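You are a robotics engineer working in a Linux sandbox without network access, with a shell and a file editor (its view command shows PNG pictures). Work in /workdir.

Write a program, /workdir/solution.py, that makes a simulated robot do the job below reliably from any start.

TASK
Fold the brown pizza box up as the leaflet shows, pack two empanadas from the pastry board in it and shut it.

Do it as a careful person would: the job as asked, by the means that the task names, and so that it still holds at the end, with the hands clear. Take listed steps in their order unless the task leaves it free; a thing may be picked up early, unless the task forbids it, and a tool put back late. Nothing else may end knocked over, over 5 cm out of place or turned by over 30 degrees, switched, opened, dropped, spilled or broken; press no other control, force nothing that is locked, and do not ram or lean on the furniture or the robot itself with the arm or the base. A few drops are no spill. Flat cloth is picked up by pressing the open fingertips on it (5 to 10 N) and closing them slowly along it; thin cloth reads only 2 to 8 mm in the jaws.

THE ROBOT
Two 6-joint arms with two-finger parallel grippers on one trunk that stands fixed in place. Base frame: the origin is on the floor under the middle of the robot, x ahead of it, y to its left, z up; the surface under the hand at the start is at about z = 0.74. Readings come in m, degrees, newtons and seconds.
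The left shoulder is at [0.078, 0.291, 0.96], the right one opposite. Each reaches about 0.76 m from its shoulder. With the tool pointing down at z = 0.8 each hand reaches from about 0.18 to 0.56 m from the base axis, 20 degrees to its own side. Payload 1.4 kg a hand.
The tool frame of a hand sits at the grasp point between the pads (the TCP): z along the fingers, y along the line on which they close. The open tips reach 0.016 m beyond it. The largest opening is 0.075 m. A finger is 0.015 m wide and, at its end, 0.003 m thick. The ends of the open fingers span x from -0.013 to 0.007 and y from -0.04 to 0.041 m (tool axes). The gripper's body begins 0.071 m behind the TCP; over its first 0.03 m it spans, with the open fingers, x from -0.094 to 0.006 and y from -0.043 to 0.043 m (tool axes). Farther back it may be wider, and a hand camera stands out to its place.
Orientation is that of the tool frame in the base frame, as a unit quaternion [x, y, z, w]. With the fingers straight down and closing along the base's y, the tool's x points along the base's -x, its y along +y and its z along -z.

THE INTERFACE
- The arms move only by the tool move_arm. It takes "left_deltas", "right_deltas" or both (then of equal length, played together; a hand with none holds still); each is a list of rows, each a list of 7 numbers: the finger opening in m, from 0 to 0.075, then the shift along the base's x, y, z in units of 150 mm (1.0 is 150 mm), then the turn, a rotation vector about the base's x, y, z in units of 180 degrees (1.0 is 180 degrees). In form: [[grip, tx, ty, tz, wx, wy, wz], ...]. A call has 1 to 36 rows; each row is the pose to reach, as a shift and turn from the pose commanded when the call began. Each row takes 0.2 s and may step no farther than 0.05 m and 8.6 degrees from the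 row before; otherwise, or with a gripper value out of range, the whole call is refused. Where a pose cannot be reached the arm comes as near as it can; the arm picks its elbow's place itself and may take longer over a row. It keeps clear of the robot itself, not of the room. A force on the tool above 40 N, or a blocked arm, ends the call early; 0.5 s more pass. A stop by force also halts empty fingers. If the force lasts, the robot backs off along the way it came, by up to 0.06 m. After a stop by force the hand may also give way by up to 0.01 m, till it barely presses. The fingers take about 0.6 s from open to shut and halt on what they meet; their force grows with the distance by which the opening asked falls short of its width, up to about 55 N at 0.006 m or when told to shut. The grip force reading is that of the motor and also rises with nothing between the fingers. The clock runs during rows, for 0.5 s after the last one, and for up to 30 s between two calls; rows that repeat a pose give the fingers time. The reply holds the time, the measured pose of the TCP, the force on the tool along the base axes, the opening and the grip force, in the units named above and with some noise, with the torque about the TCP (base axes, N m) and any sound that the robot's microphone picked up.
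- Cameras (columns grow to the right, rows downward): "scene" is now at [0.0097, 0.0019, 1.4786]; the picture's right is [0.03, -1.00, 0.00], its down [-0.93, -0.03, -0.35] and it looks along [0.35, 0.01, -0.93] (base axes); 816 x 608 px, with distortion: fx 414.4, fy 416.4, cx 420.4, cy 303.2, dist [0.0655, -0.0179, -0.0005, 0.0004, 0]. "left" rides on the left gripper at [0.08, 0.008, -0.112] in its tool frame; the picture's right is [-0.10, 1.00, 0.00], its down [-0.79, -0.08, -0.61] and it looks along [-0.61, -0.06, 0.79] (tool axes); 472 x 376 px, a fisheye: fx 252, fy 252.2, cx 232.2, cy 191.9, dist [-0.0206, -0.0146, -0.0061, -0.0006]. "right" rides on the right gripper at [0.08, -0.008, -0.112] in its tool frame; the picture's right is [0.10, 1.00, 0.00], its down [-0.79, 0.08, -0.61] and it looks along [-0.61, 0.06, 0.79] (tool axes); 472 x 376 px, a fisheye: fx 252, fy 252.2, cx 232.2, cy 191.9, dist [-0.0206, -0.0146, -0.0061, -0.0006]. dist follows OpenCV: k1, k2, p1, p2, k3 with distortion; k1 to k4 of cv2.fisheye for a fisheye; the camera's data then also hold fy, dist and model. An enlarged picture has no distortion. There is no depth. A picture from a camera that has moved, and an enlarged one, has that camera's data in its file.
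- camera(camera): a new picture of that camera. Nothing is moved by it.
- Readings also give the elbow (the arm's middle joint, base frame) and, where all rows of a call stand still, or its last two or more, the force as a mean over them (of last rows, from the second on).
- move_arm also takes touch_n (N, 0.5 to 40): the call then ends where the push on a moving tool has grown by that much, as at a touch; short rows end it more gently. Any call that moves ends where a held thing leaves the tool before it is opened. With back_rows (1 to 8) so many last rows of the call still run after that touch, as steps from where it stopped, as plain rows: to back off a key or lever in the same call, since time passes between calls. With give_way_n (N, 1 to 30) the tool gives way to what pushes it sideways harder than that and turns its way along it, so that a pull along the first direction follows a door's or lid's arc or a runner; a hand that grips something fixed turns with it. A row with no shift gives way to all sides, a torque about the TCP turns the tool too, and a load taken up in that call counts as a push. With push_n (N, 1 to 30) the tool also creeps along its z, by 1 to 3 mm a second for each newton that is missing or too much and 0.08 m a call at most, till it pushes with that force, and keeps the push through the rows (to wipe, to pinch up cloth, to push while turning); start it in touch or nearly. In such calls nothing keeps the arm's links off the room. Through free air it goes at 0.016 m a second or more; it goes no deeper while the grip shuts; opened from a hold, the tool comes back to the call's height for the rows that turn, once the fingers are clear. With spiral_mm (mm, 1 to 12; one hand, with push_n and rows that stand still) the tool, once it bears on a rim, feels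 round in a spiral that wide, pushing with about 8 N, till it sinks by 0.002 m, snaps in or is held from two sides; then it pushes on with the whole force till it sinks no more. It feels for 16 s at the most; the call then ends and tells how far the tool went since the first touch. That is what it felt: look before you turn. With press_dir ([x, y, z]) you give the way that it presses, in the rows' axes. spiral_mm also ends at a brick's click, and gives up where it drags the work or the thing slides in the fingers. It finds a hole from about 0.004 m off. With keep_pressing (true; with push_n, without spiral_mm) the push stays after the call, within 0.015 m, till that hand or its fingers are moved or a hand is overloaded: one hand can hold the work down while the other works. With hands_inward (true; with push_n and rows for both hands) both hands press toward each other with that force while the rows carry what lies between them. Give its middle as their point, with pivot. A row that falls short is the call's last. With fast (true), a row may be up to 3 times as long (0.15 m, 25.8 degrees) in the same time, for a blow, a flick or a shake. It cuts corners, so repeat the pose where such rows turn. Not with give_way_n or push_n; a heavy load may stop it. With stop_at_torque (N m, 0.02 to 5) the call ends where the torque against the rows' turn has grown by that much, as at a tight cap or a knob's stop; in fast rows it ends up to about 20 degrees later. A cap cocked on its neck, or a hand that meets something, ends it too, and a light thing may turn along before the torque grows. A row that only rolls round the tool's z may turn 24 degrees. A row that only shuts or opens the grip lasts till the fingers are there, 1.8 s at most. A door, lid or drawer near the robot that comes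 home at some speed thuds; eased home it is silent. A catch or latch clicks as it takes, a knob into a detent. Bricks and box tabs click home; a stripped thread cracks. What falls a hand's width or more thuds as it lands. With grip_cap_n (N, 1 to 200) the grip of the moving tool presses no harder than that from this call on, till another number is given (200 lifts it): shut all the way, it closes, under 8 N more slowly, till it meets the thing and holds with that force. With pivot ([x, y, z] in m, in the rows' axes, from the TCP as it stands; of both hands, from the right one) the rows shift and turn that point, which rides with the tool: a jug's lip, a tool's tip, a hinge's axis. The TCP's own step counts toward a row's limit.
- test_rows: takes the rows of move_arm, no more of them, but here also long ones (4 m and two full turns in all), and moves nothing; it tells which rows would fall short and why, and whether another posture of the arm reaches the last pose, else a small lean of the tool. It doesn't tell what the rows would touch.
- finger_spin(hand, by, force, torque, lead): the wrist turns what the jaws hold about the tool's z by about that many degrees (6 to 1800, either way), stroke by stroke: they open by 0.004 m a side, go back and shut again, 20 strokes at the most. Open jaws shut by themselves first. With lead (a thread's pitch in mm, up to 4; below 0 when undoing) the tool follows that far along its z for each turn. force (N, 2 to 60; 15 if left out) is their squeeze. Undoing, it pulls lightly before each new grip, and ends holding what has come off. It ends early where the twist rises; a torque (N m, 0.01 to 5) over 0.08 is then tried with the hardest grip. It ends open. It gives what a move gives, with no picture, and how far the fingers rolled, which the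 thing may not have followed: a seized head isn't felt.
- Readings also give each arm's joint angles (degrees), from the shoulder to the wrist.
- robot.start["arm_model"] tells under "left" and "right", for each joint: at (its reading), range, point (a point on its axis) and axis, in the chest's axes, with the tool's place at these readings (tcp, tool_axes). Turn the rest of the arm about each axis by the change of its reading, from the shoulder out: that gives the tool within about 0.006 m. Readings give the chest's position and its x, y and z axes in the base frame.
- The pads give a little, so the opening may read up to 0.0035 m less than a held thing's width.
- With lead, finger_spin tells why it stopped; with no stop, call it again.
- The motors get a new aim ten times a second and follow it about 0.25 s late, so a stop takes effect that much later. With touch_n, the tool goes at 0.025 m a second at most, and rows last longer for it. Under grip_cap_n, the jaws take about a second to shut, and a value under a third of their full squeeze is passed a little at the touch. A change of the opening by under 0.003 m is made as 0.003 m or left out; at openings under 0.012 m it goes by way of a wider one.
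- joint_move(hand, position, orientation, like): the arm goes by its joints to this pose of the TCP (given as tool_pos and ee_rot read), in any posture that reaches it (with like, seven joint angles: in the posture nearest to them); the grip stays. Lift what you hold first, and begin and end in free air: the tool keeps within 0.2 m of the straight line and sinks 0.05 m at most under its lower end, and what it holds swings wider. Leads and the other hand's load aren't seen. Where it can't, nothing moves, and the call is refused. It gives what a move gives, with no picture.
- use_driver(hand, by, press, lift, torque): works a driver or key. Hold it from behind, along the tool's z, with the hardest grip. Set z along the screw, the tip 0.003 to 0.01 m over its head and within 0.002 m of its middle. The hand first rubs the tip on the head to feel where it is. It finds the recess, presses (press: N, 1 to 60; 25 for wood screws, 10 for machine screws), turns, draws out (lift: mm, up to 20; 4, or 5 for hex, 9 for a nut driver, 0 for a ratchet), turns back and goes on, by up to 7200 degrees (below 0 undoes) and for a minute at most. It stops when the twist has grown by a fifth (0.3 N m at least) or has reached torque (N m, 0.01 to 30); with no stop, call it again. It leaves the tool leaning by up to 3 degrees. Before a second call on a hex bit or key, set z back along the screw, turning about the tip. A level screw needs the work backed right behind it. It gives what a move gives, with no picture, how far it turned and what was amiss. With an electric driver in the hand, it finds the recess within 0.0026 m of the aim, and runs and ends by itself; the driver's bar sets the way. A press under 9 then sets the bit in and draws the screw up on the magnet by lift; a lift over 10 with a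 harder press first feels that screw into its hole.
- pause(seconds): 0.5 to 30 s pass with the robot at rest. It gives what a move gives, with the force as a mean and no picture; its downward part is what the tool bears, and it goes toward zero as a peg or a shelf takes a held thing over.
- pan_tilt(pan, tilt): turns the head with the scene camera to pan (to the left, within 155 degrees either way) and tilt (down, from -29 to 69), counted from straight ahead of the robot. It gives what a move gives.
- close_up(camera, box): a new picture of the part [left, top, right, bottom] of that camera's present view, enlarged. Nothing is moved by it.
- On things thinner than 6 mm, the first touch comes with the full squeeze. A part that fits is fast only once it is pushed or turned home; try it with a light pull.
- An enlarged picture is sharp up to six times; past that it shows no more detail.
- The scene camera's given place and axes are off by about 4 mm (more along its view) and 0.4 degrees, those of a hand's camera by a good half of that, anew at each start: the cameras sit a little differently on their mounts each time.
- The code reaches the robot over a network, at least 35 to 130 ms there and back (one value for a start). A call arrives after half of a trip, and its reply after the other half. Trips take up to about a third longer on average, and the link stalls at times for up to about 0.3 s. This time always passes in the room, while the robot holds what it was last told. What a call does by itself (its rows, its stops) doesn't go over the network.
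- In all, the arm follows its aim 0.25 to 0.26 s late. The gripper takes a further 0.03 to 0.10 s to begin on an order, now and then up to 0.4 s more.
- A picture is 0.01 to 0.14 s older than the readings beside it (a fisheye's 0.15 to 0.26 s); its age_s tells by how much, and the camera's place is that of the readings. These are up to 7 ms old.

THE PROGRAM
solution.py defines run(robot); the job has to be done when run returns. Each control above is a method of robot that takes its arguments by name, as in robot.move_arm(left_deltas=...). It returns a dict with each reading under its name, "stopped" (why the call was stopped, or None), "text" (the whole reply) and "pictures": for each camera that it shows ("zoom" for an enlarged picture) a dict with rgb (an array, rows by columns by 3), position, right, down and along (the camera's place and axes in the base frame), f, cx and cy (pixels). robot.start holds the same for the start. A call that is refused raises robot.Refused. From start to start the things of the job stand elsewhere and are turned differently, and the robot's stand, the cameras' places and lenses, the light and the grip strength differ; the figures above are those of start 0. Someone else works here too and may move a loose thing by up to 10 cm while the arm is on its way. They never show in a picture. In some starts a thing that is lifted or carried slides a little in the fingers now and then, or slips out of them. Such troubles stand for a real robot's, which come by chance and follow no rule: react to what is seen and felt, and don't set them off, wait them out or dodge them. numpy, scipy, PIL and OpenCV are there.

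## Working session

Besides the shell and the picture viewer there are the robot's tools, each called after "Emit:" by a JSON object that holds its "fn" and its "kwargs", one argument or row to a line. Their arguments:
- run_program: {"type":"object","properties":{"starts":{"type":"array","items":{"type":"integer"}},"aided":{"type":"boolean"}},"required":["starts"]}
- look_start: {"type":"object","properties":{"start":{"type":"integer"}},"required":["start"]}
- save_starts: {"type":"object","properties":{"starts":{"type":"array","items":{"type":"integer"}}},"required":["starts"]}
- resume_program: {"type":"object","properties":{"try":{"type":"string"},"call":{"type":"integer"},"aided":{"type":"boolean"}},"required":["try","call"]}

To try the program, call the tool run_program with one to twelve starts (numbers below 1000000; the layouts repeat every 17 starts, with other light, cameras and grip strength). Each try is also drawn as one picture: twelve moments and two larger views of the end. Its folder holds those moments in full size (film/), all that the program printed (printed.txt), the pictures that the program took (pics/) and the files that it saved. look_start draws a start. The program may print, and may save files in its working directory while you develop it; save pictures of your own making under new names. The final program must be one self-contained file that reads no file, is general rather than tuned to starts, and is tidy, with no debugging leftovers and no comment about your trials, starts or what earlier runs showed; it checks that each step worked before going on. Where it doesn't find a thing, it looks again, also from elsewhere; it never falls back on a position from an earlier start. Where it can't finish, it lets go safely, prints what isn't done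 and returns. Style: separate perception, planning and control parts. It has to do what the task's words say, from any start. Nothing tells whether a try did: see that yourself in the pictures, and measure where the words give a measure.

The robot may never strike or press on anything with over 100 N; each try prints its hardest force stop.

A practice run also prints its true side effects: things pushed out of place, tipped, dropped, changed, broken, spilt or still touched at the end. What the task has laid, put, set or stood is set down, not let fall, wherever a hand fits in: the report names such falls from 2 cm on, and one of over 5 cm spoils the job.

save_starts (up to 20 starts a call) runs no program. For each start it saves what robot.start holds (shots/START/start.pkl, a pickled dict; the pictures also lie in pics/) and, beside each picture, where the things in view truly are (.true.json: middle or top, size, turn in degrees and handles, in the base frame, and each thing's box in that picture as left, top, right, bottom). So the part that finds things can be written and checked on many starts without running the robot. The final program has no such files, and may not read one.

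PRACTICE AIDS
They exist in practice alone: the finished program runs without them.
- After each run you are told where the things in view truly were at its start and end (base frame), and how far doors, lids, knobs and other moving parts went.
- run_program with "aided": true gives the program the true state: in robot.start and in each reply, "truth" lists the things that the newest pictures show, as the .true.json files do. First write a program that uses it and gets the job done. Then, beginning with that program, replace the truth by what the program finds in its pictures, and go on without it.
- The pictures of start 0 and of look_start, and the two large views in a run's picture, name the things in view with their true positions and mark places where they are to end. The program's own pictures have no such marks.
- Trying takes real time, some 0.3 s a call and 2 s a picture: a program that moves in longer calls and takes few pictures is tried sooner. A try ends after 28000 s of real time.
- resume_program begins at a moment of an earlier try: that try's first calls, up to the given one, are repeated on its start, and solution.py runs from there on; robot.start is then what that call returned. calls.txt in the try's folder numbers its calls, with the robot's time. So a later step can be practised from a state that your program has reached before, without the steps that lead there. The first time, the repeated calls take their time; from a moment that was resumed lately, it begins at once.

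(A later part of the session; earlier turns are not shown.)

```bash
cd /workdir; ls; wc -l src/*
```

```text
dev
pics
runs
shots
solution.py
src
start0
   183 src/a_base.py
   364 src/b_perception.py
   141 src/c_kinematics.py
   235 src/d_control.py
    97 src/d_eyes.py
   616 src/e_strokes.py
   171 src/f_planning.py
   463 src/g_job.py
  2270 total
```

```bash
cd /workdir; cat src/a_base.py src/b_perception.py
```

```text
"""Folds a pizza box from its flat blank, packs two empanadas in it and shuts it.

Lengths are in millimetres, forces in newtons and angles in degrees; only the arms'
joints are in radians. Places on the box are (u, v, z): from the middle of its floor,
v toward the lid, u across, z above the table. With the lid on the robot's left, the
"far" parts are at +u and the "near" ones at -u.

Parts: the box's shape, perception, the arms' kinematics, planning, control, the job.
"""
import copy
import itertools
from dataclasses import dataclass, field, replace
from functools import cached_property, lru_cache
from math import acos, asin, atan2, cos, sin

import cv2
import numpy as np
from scipy.optimize import least_squares
from scipy.spatial import cKDTree
from scipy.spatial.transform import Rotation

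X, Y, Z = np.eye(3)
DOWN = np.diag([-1.0, 1.0, -1.0])
HANDS = ("left", "right")


class Setback(Exception):
    """An attempt has to be broken off; the step can be tried again after a look."""


class GiveUp(Exception):
    """The job cannot be finished."""


def cos_sin(degrees):
    return np.cos(np.radians(degrees)), np.sin(np.radians(degrees))


def cross(a, b):
    return np.array([a[1] * b[2] - a[2] * b[1], a[2] * b[0] - a[0] * b[2], a[0] * b[1] - a[1] * b[0]])


def norm(v):
    return float(np.sqrt(np.dot(v, v)))


def from_rotvec(vector):
    return cv2.Rodrigues(np.asarray(vector, float))[0]


def to_rotvec(matrix):
    return Rotation.from_matrix(matrix).as_rotvec()


def turn(axis, degrees):
    return from_rotvec(np.asarray(axis, float) * np.radians(degrees) / max(norm(axis), 1e-12))


def wrap(degrees):
    return (degrees + 180) % 360 - 180


def other(hand):
    return HANDS[hand == "left"]


# ---------------------------------------------------------------------------------------
# The box's shape
# ---------------------------------------------------------------------------------------

CARD = 3.0
HALF_U, HALF_V = 81.5, 76.5     # the floor, to its creases
SIDE_V = 73.5                   # the sides end here, and the ears begin
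WALL = 43.1                     # a wall, from crease to crease
WALL_TOP = 6.6
LID_U, LID_LENGTH = 77.3, 142.9
SIDES = {"near": -1, "far": 1}


class Panel:
    """A convex piece of the flat blank that hangs on its parent along its first edge."""

    def __init__(self, parent, corners):
        self.parent = parent
        flat = np.array(corners, float)
        edges = np.roll(flat, -1, axis=0) - flat
        normals = edges[:, ::-1] * [1, -1] / np.linalg.norm(edges, axis=1)[:, None]
        self.normals = normals * np.sign(((flat - flat.mean(0)) * normals).sum(1))[:, None]
        self.offsets = (flat * self.normals).sum(1)
        self.corners = np.c_[flat, np.full(len(flat), CARD / 2)]
        self.hinge = self.corners[:2].mean(0)
        self.outward = np.r_[-self.normals[0], 0]
        self.length = ((self.corners - self.hinge) @ self.outward).max()


def _panels():
    def strip(v0, half0, v1, half1):
        return [(-half0, v0), (half0, v0), (half1, v1), (-half1, v1)]

    panels = {
        "floor": Panel(None, strip(-HALF_V, HALF_U, HALF_V, HALF_U)),
        "front wall": Panel("floor", strip(-HALF_V, 83, -119.7, 83)),
        "wall top": Panel("front wall", strip(-119.7, 79, -126.3, 78.6)),
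        "inner wall": Panel("wall top", strip(-126.3, 78.6, -168.6, 75.9)),
        "back wall": Panel("floor", strip(HALF_V, 82.5, 119.6, 82.5)),
        "lid": Panel("back wall", strip(119.6, LID_U, 262.5, LID_U)),
        "flap": Panel("lid", strip(262.5, 72.3, 296.3, 60.4)),
    }
    for name, sign in SIDES.items():
        for part, parent, corners in (
            ("side", "floor", [(HALF_U, -SIDE_V), (HALF_U, SIDE_V), (124.7, SIDE_V), (124.7, -SIDE_V)]),
            ("front ear", name + " side",
             [(84.3, -SIDE_V), (122.4, -SIDE_V), (122.4, -109.5), (112.6, -129.2), (84.3, -129.2)]),
            ("back ear", name + " side",
             [(84.3, SIDE_V), (122.4, SIDE_V), (122.4, 103.4), (112.6, 123.2), (84.3, 123.2)]),
            ("wing", "lid", [(LID_U, 125.5), (LID_U, 254.8), (112, 241.5), (112, 164.2), (105.5, 149.8),
                             (98.5, 139.3), (91.3, 131.3), (84.5, 127.3)]),
        ):
            panels[f"{name} {part}"] = Panel(parent, [(sign * u, v) for u, v in corners])
    return panels


PANELS = _panels()

# One half of the flat blank's outer edge, in runs without a slit.
OUTLINE = (
    [(0, -167.6), (27.1, -167.6), (29.2, -170.6), (60.4, -170.6), (62.3, -167.6), (75.9, -167.6), (79, -119.7)],
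    [(84.3, -120), (84.3, -129.2), (112.6, -129.2), (122.4, -109.5), (122.4, -73.6), (124.7, -73.6),
     (124.7, 73.6), (122.4, 73.6), (122.4, 103.4), (112.6, 123.2), (84.3, 123.2)],
    [(84.5, 127.3), (91.3, 131.3), (98.5, 139.3), (105.5, 149.8), (112, 164.2), (112, 241.5), (77.3, 254.8),
     (77.3, 262.5), (72.3, 262.5), (60.4, 296.3), (0, 296.3)],
)


class Box:
    """Where the box lies, and how far each crease is folded (0 flat, 90 square)."""

    def __init__(self, origin, yaw, angles=None):
        self.origin = np.array(origin, float)
        self.yaw = float(yaw)
        self.axes = turn(Z, yaw)
        self.angles = {**dict.fromkeys(PANELS, 0.0), **(angles or {})}
        self._frames = None

    def placed(self, x, y, yaw):
        return Box((x, y, self.origin[2]), yaw, self.angles)

    def folded(self, angles):
        return Box(self.origin, self.yaw, {**self.angles, **angles})

    @property
    def place(self):
        return np.array([*self.origin[:2], self.yaw])

    def point(self, local):
        return self.origin + np.asarray(local, float) @ self.axes.T

    def local(self, point):
        return (np.asarray(point) - self.origin) @ self.axes

    def frames(self):
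        """For each panel the rotation and shift that take it from the flat blank into the room."""
        if self._frames is None:
            self._frames = {"floor": (self.axes, self.origin)}
            for name, panel in PANELS.items():
                if panel.parent:
                    rotation, shift = self._frames[panel.parent]
                    fold = turn(cross(panel.outward, Z), self.angles[name])
                    self._frames[name] = (rotation @ fold, shift + rotation @ (panel.hinge - fold @ panel.hinge))
        return self._frames

    def corners(self):
        return {name: PANELS[name].corners @ r.T + t for name, (r, t) in self.frames().items()}

    def distance(self, points, ignore=()):
        """About how near the points come to the card."""
        nearest = np.inf
        for name, (rotation, shift) in self.frames().items():
            if name not in ignore and len(points):
                flat = (points - shift) @ rotation
                beside = (flat[:, :2] @ PANELS[name].normals.T - PANELS[name].offsets).max(1)
                nearest = min(nearest, np.hypot(np.maximum(beside, 0), flat[:, 2] - CARD / 2).min() - CARD / 2)
        return nearest


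# ---------------------------------------------------------------------------------------
# Perception
# ---------------------------------------------------------------------------------------

class View:
    """A picture with its camera. `hidden` marks the pixels that the robot itself covers."""

    def __init__(self, picture):
        self.rgb = np.asarray(picture["rgb"])
        self.origin = 1000 * np.array(picture["position"], float)
        self.axes = Rotation.from_matrix([picture[k] for k in ("right", "down", "along")]).as_matrix()
        self.focal = np.array([picture["f"], picture.get("fy", picture["f"])], float)
        self.centre = np.array([picture["cx"], picture["cy"]], float)
        self.fisheye = picture.get("model") == "fisheye"
        self.dist = picture.get("dist")
        self.hidden = np.zeros(self.rgb.shape[:2], np.uint8)

    def moved(self, rotation, shift):
        """The same picture with the camera's pose put through a rigid motion."""
        view = copy.copy(self)
        view.origin, view.axes = rotation @ self.origin + shift, self.axes @ rotation.T
        return view

    def project(self, points):
        seen = (np.asarray(points) - self.origin) @ self.axes.T
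        xy, depth, k = seen[..., :2], seen[..., 2:], self.dist
        if self.fisheye:
            r = np.linalg.norm(xy, axis=-1, keepdims=True) + 1e-9
            t = np.minimum(np.arctan2(r, depth), 1.35)
            xy = xy / r * t * (1 + k[0] * t ** 2 + k[1] * t ** 4 + k[2] * t ** 6 + k[3] * t ** 8)
        else:
            xy = xy / np.maximum(depth, 20)
            if k is not None:
                xy = np.clip(xy, -1.3, 1.3)
                x, y, r2 = xy[..., 0], xy[..., 1], (xy ** 2).sum(-1)
                grow = 1 + k[0] * r2 + k[1] * r2 ** 2 + k[4] * r2 ** 3
                xy = np.stack([x * grow + 2 * k[2] * x * y + k[3] * (r2 + 2 * x * x),
                               y * grow + 2 * k[3] * x * y + k[2] * (r2 + 2 * y * y)], -1)
        return self.centre + self.focal * xy

    def hide(self, solids, margin):
        """Marks what the convex hulls of these point sets cover, grown by `margin` pixels."""
        for solid in solids:
            solid = solid[(solid - self.origin) @ self.axes[2] > 20]
            if len(solid) > 2:
                hull = cv2.convexHull(np.clip(self.project(solid), -8000, 8000).astype(np.int32))
                cv2.fillConvexPoly(self.hidden, hull, 1)
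                cv2.polylines(self.hidden, [hull], True, 1, 2 * margin + 1)
        if self.fisheye:
            rows, columns = np.indices(self.hidden.shape)
            self.hidden[np.hypot(columns - self.centre[0], rows - self.centre[1]) > 0.95 * self.focal[0]] = 1


def sample(image, pixels, border=None):
    mode = cv2.BORDER_REPLICATE if border is None else cv2.BORDER_CONSTANT
    return cv2.remap(image, pixels.astype(np.float32), None, cv2.INTER_LINEAR, borderMode=mode,
                     borderValue=border or 0)


def disc(radius):
    return cv2.getStructuringElement(cv2.MORPH_ELLIPSE, (2 * int(radius) + 1,) * 2)


class TopView:
    """A view cast onto a level plane: columns run along x and rows along y, `cell` mm apart."""

    def __init__(self, view, height, low, high, cell):
        self.camera, self.height, self.low, self.cell = view.origin, height, np.array(low, float), cell
        x, y = np.meshgrid(*(np.arange(a, b, cell) for a, b in zip(low, high)))
        self.xy = np.stack([x, y], -1)
        pixels = view.project(np.dstack([x, y, np.full_like(x, height, float)]))
        self.rgb = sample(view.rgb, pixels)
        self.seen = sample(view.hidden.astype(np.float32), pixels, border=1) < 0.01

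    def shadow(self, box):
        """The cells that the box covers as seen from the camera."""
        mask = np.zeros(self.seen.shape, np.uint8)
        for corners in box.corners().values():
            rays = corners - self.camera
            xy = self.camera[:2] + rays[:, :2] * ((self.height - self.camera[2]) / rays[:, 2:])
            cv2.fillConvexPoly(mask, np.round((xy - self.low) / self.cell * 8).astype(np.int32), 1, shift=3)
        return mask


def log_colours(rgb, blur=1.0):
    return np.log(cv2.GaussianBlur(rgb.astype(np.float32), (0, 0), blur) + 5).transpose(2, 0, 1)


def tan(rgb):
    """Highest for brown card, lower for grey and white things, lowest for red ones."""
    red, green, blue = log_colours(rgb)
    return (green - blue) - 0.6 * (red - green)


def card_votes(colour, level, seen):
    """+1 where a pixel has the card's colour, -1 where it has not, 0 where nothing is seen."""
    return (np.clip((colour - 0.5 * level) / (0.25 * level), -1, 1) * seen).astype(np.float32)


def card_colour(rgb, seen, card):
    """The picture's tan, counted from that of a grey thing, and the card's own level in it."""
    colour = tan(rgb)
    level = np.median(colour[card & seen]) if (card & seen).sum() > 200 else np.percentile(colour[seen], 93)
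    return colour - (level - CARD_TAN), CARD_TAN


CARD_TAN = 0.28
WORKSPACE = (100, -650), (900, 700)


def search_box(view, box, yaws):
    """The place, anywhere in the workspace, where the box's outline best matches card-coloured cells."""
    top = TopView(view, box.origin[2] + CARD, *WORKSPACE, cell=4)
    votes = card_votes(*card_colour(top.rgb, top.seen, np.zeros_like(top.seen)), top.seen)
    reach, best = 340, (-np.inf, box)
    patch = TopView(view, top.height, box.origin[:2] - reach, box.origin[:2] + reach + 1, top.cell)
    for yaw in yaws:
        inside = patch.shadow(box.placed(*box.origin[:2], yaw))
        template = 2.0 * inside - cv2.dilate(inside, disc(4))
        match = cv2.filter2D(votes, -1, template.astype(np.float32), borderType=cv2.BORDER_CONSTANT)
        _, score, _, (column, row) = cv2.minMaxLoc(match)
        if score > best[0]:
            best = (score, box.placed(*top.xy[row, column], yaw))
    return best[1]


class BoxMatch:
    """Scores states of the box in one view by the card they cover and the cut edges they explain."""

    EDGE_WEIGHT = 1.0

    def __init__(self, view, box):
        self.view = view
        self.pixel = norm(box.origin - view.origin) / view.focal[0]
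        self.line = max(1, int(round(2 / self.pixel)))
        seen = view.hidden == 0
        inside = cv2.erode((self.draw(box) > 0).astype(np.uint8), disc(4)) > 0
        self.votes = card_votes(*card_colour(view.rgb, seen, inside), seen)
        light = log_colours(view.rgb, 0.6)[1]
        slope = np.hypot(cv2.Sobel(light, -1, 1, 0), cv2.Sobel(light, -1, 0, 1)) / (8 * self.pixel)
        self.edges = (cv2.GaussianBlur(np.minimum(slope / 0.15, 1), (0, 0), 0.7 / self.pixel) - 0.3) * seen
        self.edges = self.edges.astype(np.float32)

    def draw(self, box):
        """1 where the box shows a face, 3 where it shows a free edge."""
        image = np.zeros(self.view.hidden.shape, np.uint8)
        corners, frames = box.corners(), box.frames()
        depth = {name: norm(c.mean(0) - self.view.origin) - 1.5 * c[:, 2].mean() for name, c in corners.items()}
        for name in sorted(corners, key=depth.get, reverse=True):
            rim = corners[name]
            if self.view.fisheye:
                rim = (rim[:, None] + (np.roll(rim, -1, 0) - rim)[:, None] * np.arange(4)[:, None] / 4).reshape(-1, 3)
            across = frames[name][0][:, 2] * CARD / 2
            pixels = np.round(self.view.project([rim, rim + across, rim - across]) * 8).astype(np.int32)
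            cv2.fillConvexPoly(image, cv2.convexHull(pixels[1:].reshape(-1, 2)), 1, shift=3)
            if name.split()[-1] in ("side", "ear", "wing", "flap") or name == "inner wall":
                free = np.roll(pixels[0], -(4 if self.view.fisheye else 1), 0)
                cv2.polylines(image, [free[:len(free) - 3 * self.view.fisheye]], False, 3, self.line, shift=3)
        return image

    def score(self, box):
        """In square millimetres of matching picture."""
        total, image = 0, self.draw(box)
        for values, mask in ((self.votes, image), (self.EDGE_WEIGHT * self.edges, image & 2)):
            total += cv2.mean(values, mask)[0] * cv2.countNonZero(mask)
        return total * self.pixel ** 2

    def agreement(self, box):
        """The share of the box's seen pixels that look like card, and the share of it that is seen."""
        covered = self.votes[self.draw(box) > 0]
        seen = np.count_nonzero(covered)
        return (covered > 0).sum() / max(seen, 1), seen / max(len(covered), 1)


def fit_box(matches, box, ranges=None):
    """Adjusts the box's place, and the creases in `ranges` within their (least, most), to the views."""
    ranges = ranges or {}
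    names = list(ranges)
    start = np.r_[box.place, [np.clip(box.angles[name], *ranges[name]) for name in names]]
    low, high = np.array([(-np.inf, np.inf)] * 3 + [ranges[name] for name in names], float).T
    spread = np.r_[10, 10, 5, (high - low)[3:] / 4]

    def state(x):
        return box.placed(*x[:3]).folded(dict(zip(names, x[3:])))

    def score(x):
        return sum(match.score(state(x)) for match in matches) - 5 * (((x - start) / spread) ** 2).sum()

    def climb(x, value, moves):
        for move in moves:
            for sign in (1, -1):
                while True:
                    trial = np.clip(x + sign * move, low, high)
                    gain = score(trial) - value
                    if gain <= 0:
                        break
                    x, value = trial, value + gain
        return x, value

    units = np.diag(np.r_[1, 1, 0.4, np.full(len(names), 2.0)])
    swings = [units[2] + np.radians(0.4) * 100 * np.r_[box.axes[:2, 0], np.zeros(len(start) - 2)]]
    swings += [units[3 + i] - units[3 + names.index(PANELS[name].parent)]
               for i, name in enumerate(names) if PANELS[name].parent in names]
    moves = np.vstack([units, swings])
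    x, value = start, score(start)
    for scale in (4, 2, 1, 1, 0.5, 0.25):
        x, value = climb(x, value, scale * moves)
        for i in range(3, len(x)) if scale in (4, 2) else ():
            for angle in np.arange(low[i], high[i], 5):
                trial = np.where(np.arange(len(x)) == i, angle, x)
                x, value = max((x, value), (trial, score(trial)), key=lambda pair: pair[1])
    return state(x)


def _outline_samples(step=4):
    points, normals = [], []
    for run in OUTLINE:
        for a, b in zip(np.array(run[:-1]), np.array(run[1:])):
            length = norm(b - a)
            along = (b - a) / length
            for d in np.arange(2 + step / 2, length - 2, step) if length > 7 else ():
                for sign in (1, -1):
                    points.append([*(a + d * along) * [sign, 1], CARD])
                    normals.append([sign * along[1], -along[0], 0])
    return np.array(points), np.array(normals)


def sight_blank(view, box):
    """The rigid motion that puts the view's camera right, judged by the flat blank's outline.

    Returns its rotation and shift, and the number of outline samples that agree with it.
    """
    local, normals = _outline_samples()
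    points, normals, middle = box.point(local), normals @ box.axes.T, box.point((0, 60, CARD))
    image = np.sqrt(cv2.GaussianBlur(view.rgb[..., 1].astype(np.float32), (0, 0), 0.7) + 4)
    hidden = view.hidden.astype(np.float32)

    def corrected(x):
        rotation = from_rotvec(x[3:] / 200)
        return rotation, middle + x[:3] - rotation @ middle

    def pixels(x, at=points):
        return view.moved(*corrected(x)).project(at)

    x = np.zeros(6)
    for reach in (10, 7, 4, 3, 2):
        at = pixels(x)
        along = pixels(x, points + np.cross(Z, normals)) - at
        along /= np.linalg.norm(along, axis=1)[:, None] + 1e-9
        out = along[:, ::-1] * [1, -1]
        out *= np.sign(((pixels(x, points + normals) - at) * out).sum(1))[:, None]
        steps = np.arange(-reach - 1, reach + 1.1, 0.5)
        lines = at[:, None] + steps[:, None] * out[:, None]
        profile = sum(sample(image, lines + k * along[:, None]) for k in (-1, 0, 1)) / 3
        drop, steps = profile[:, :-4] - profile[:, 4:], steps[2:-2]
        peak = np.clip(np.argmax(drop * (1 - 0.3 * np.abs(steps) / reach), 1), 1, len(steps) - 2)
        a, b, c = (drop[np.arange(len(peak)), peak + k] for k in (-1, 0, 1))
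        offset = steps[peak] + 0.5 * np.clip(0.5 * (a - c) / np.minimum(a - 2 * b + c, -1e-6), -1, 1)
        found, usable = at + offset[:, None] * out, (b > 0.8) & (sample(hidden, lines, border=1).max(1) < 0.01)

        def misfit(x):
            return np.r_[((found - pixels(x)) * out).sum(1) * usable, 0.01 * x]

        x = least_squares(misfit, x, loss="cauchy", f_scale=max(0.3, reach / 8), max_nfev=12).x
    return *corrected(x), int((usable & (np.abs(misfit(x)[:-6]) < 1)).sum())


def aim_at_blank(view, box):
    """The view turned about its camera till the blank's outline lies on an edge from light to dark."""
    local, normals = _outline_samples(8)
    inner, outer = (box.point(local + k * normals) for k in (-4, 4))
    image = np.sqrt(cv2.GaussianBlur(view.rgb[..., 1].astype(np.float32), (0, 0), 1.5) + 4)
    slides = np.array(list(itertools.product(range(-39, 40, 3), repeat=2)))
    best = (-np.inf, view)
    for roll in range(-10, 11, 2):
        spin = turn(Z, roll)[:2, :2]
        a, b = ((view.project(p) - view.centre) @ spin.T + view.centre + slides[:, None] for p in (inner, outer))
        usable = sample(view.hidden.astype(np.float32), b, border=1) < 0.01
        scores = (np.clip(sample(image, a) - sample(image, b), -1, 2) * usable).sum(1)
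        if scores.max() > best[0]:
            right, down = slides[scores.argmax()] / view.focal
            rotation = from_rotvec(np.array([down, -right, -np.radians(roll)]) @ view.axes)
            best = (scores.max(), view.moved(rotation, view.origin - rotation @ view.origin))
    return best[1]


@dataclass
class Empanada:
    middle: np.ndarray      # x, y
    yaw: float              # of its long axis
    foot: float             # the height of what it lies on


EMPANADA_HEIGHT, BOARD_HEIGHT = 30, 14


def find_empanadas(view, ground, low, high):
    """The golden half-moons in this part of the room that lie on something `ground` high."""
    top = TopView(view, ground + EMPANADA_HEIGHT / 2, low, high, cell=1.5)
    red, green, blue = log_colours(top.rgb)
    warmth = red - blue
    usual = np.median((green - blue)[top.seen]) if top.seen.any() else 0
    golden = (warmth > 0.85 + np.clip(usual, -0.1, 0.15)) & (green - blue > 0.55) & (red > np.log(70)) & top.seen
    golden = cv2.morphologyEx(golden.astype(np.uint8), cv2.MORPH_CLOSE, disc(2))
    count, labels = cv2.connectedComponents(cv2.morphologyEx(golden, cv2.MORPH_OPEN, disc(5)))
    found = []
    for label in range(1, count):
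        xy = top.xy[labels == label]
        spread, axes = np.linalg.eigh(np.cov(xy.T))
        along, across = ((xy - xy.mean(0)) @ axes[:, ::-1]).T
        if 65 < np.ptp(along) < 125 and 27 < np.ptp(across) < 62 and len(xy) * top.cell ** 2 > 1700:
            to_crimp = -np.sign((along ** 2 * across).mean())
            middle = xy.mean(0) + axes[:, 0] * (to_crimp * 3 + (across.max() + across.min()) / 2)
            found.append(Empanada(middle, np.degrees(np.arctan2(axes[1, 1], axes[0, 1])) % 180, ground))
    return found


class Surroundings:
    """A map of how high things other than the box stand on the table, and of where the table surely is."""

    CELL = 4
    LEAN = 4.0      # a standing leaflet rises at most so many mm for each mm behind its foot

    def __init__(self, view, box, empanadas, nearest, leftmost):
        self.table, self.nearest, self.leftmost = box.origin[2], nearest, leftmost
        top = TopView(view, self.table, *WORKSPACE, self.CELL)
        self.low, self.size = top.low, np.array(top.seen.shape)
        green, card = log_colours(top.rgb)[1], top.shadow(box)
        around = (cv2.dilate(card, disc(10)) > cv2.dilate(card, disc(3))) & top.seen
        threshold = 0.45 * np.median(green[around]) + 0.55 * np.median(green[(card > 0) & top.seen])
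        things = (green > threshold) & top.seen & (cv2.dilate(card, disc(2)) == 0) & (top.xy[..., 0] > nearest)
        count, labels = cv2.connectedComponents(cv2.morphologyEx(things.astype(np.uint8), cv2.MORPH_OPEN, disc(1)))
        boards = {labels[self.cells(e.middle[None])][0] for e in empanadas}
        self.heights, self.board = np.zeros(labels.shape, np.float32), np.zeros(labels.shape, bool)
        for label in range(1, count):
            blob = labels == label
            area = blob.sum() * self.CELL ** 2
            if label in boards:
                self.board |= blob
            elif top.xy[blob][:, 1].min() > leftmost:
                continue
            elif area > 20000:
                behind_foot = np.cumsum(np.maximum.accumulate(blob, 1), 1) * self.CELL
                self.heights = np.maximum(self.heights, np.minimum(behind_foot * self.LEAN, 285), dtype=np.float32)
            elif area > 400:
                self.heights = np.maximum(self.heights, blob * np.float32(110))
        self.padded = lru_cache(None)(lambda margin, on_board: cv2.dilate(
            np.maximum(self.heights, self.board * np.float32(0 if on_board else BOARD_HEIGHT + EMPANADA_HEIGHT)),
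            disc(np.ceil(margin / self.CELL))))

    def cells(self, points):
        index = np.round((points[:, :2] - self.low) / self.CELL).astype(int)[:, ::-1]
        return tuple(np.clip(index, 0, self.size - 1).T)

    def clear_of(self, points, margin, on_board=False):
        heights = self.padded(margin, on_board)[self.cells(points)]
        return not np.any((heights > 0) & (points[:, 2] - self.table < heights + margin / 2))

    def on_table(self, points, margin):
        """Whether those of the points that lie at the table's height have the table under them."""
        low = points[points[:, 2] < self.table + 4]
        return bool(np.all((low[:, 0] > self.nearest + margin) & (low[:, 1] < self.leftmost - margin)))
```

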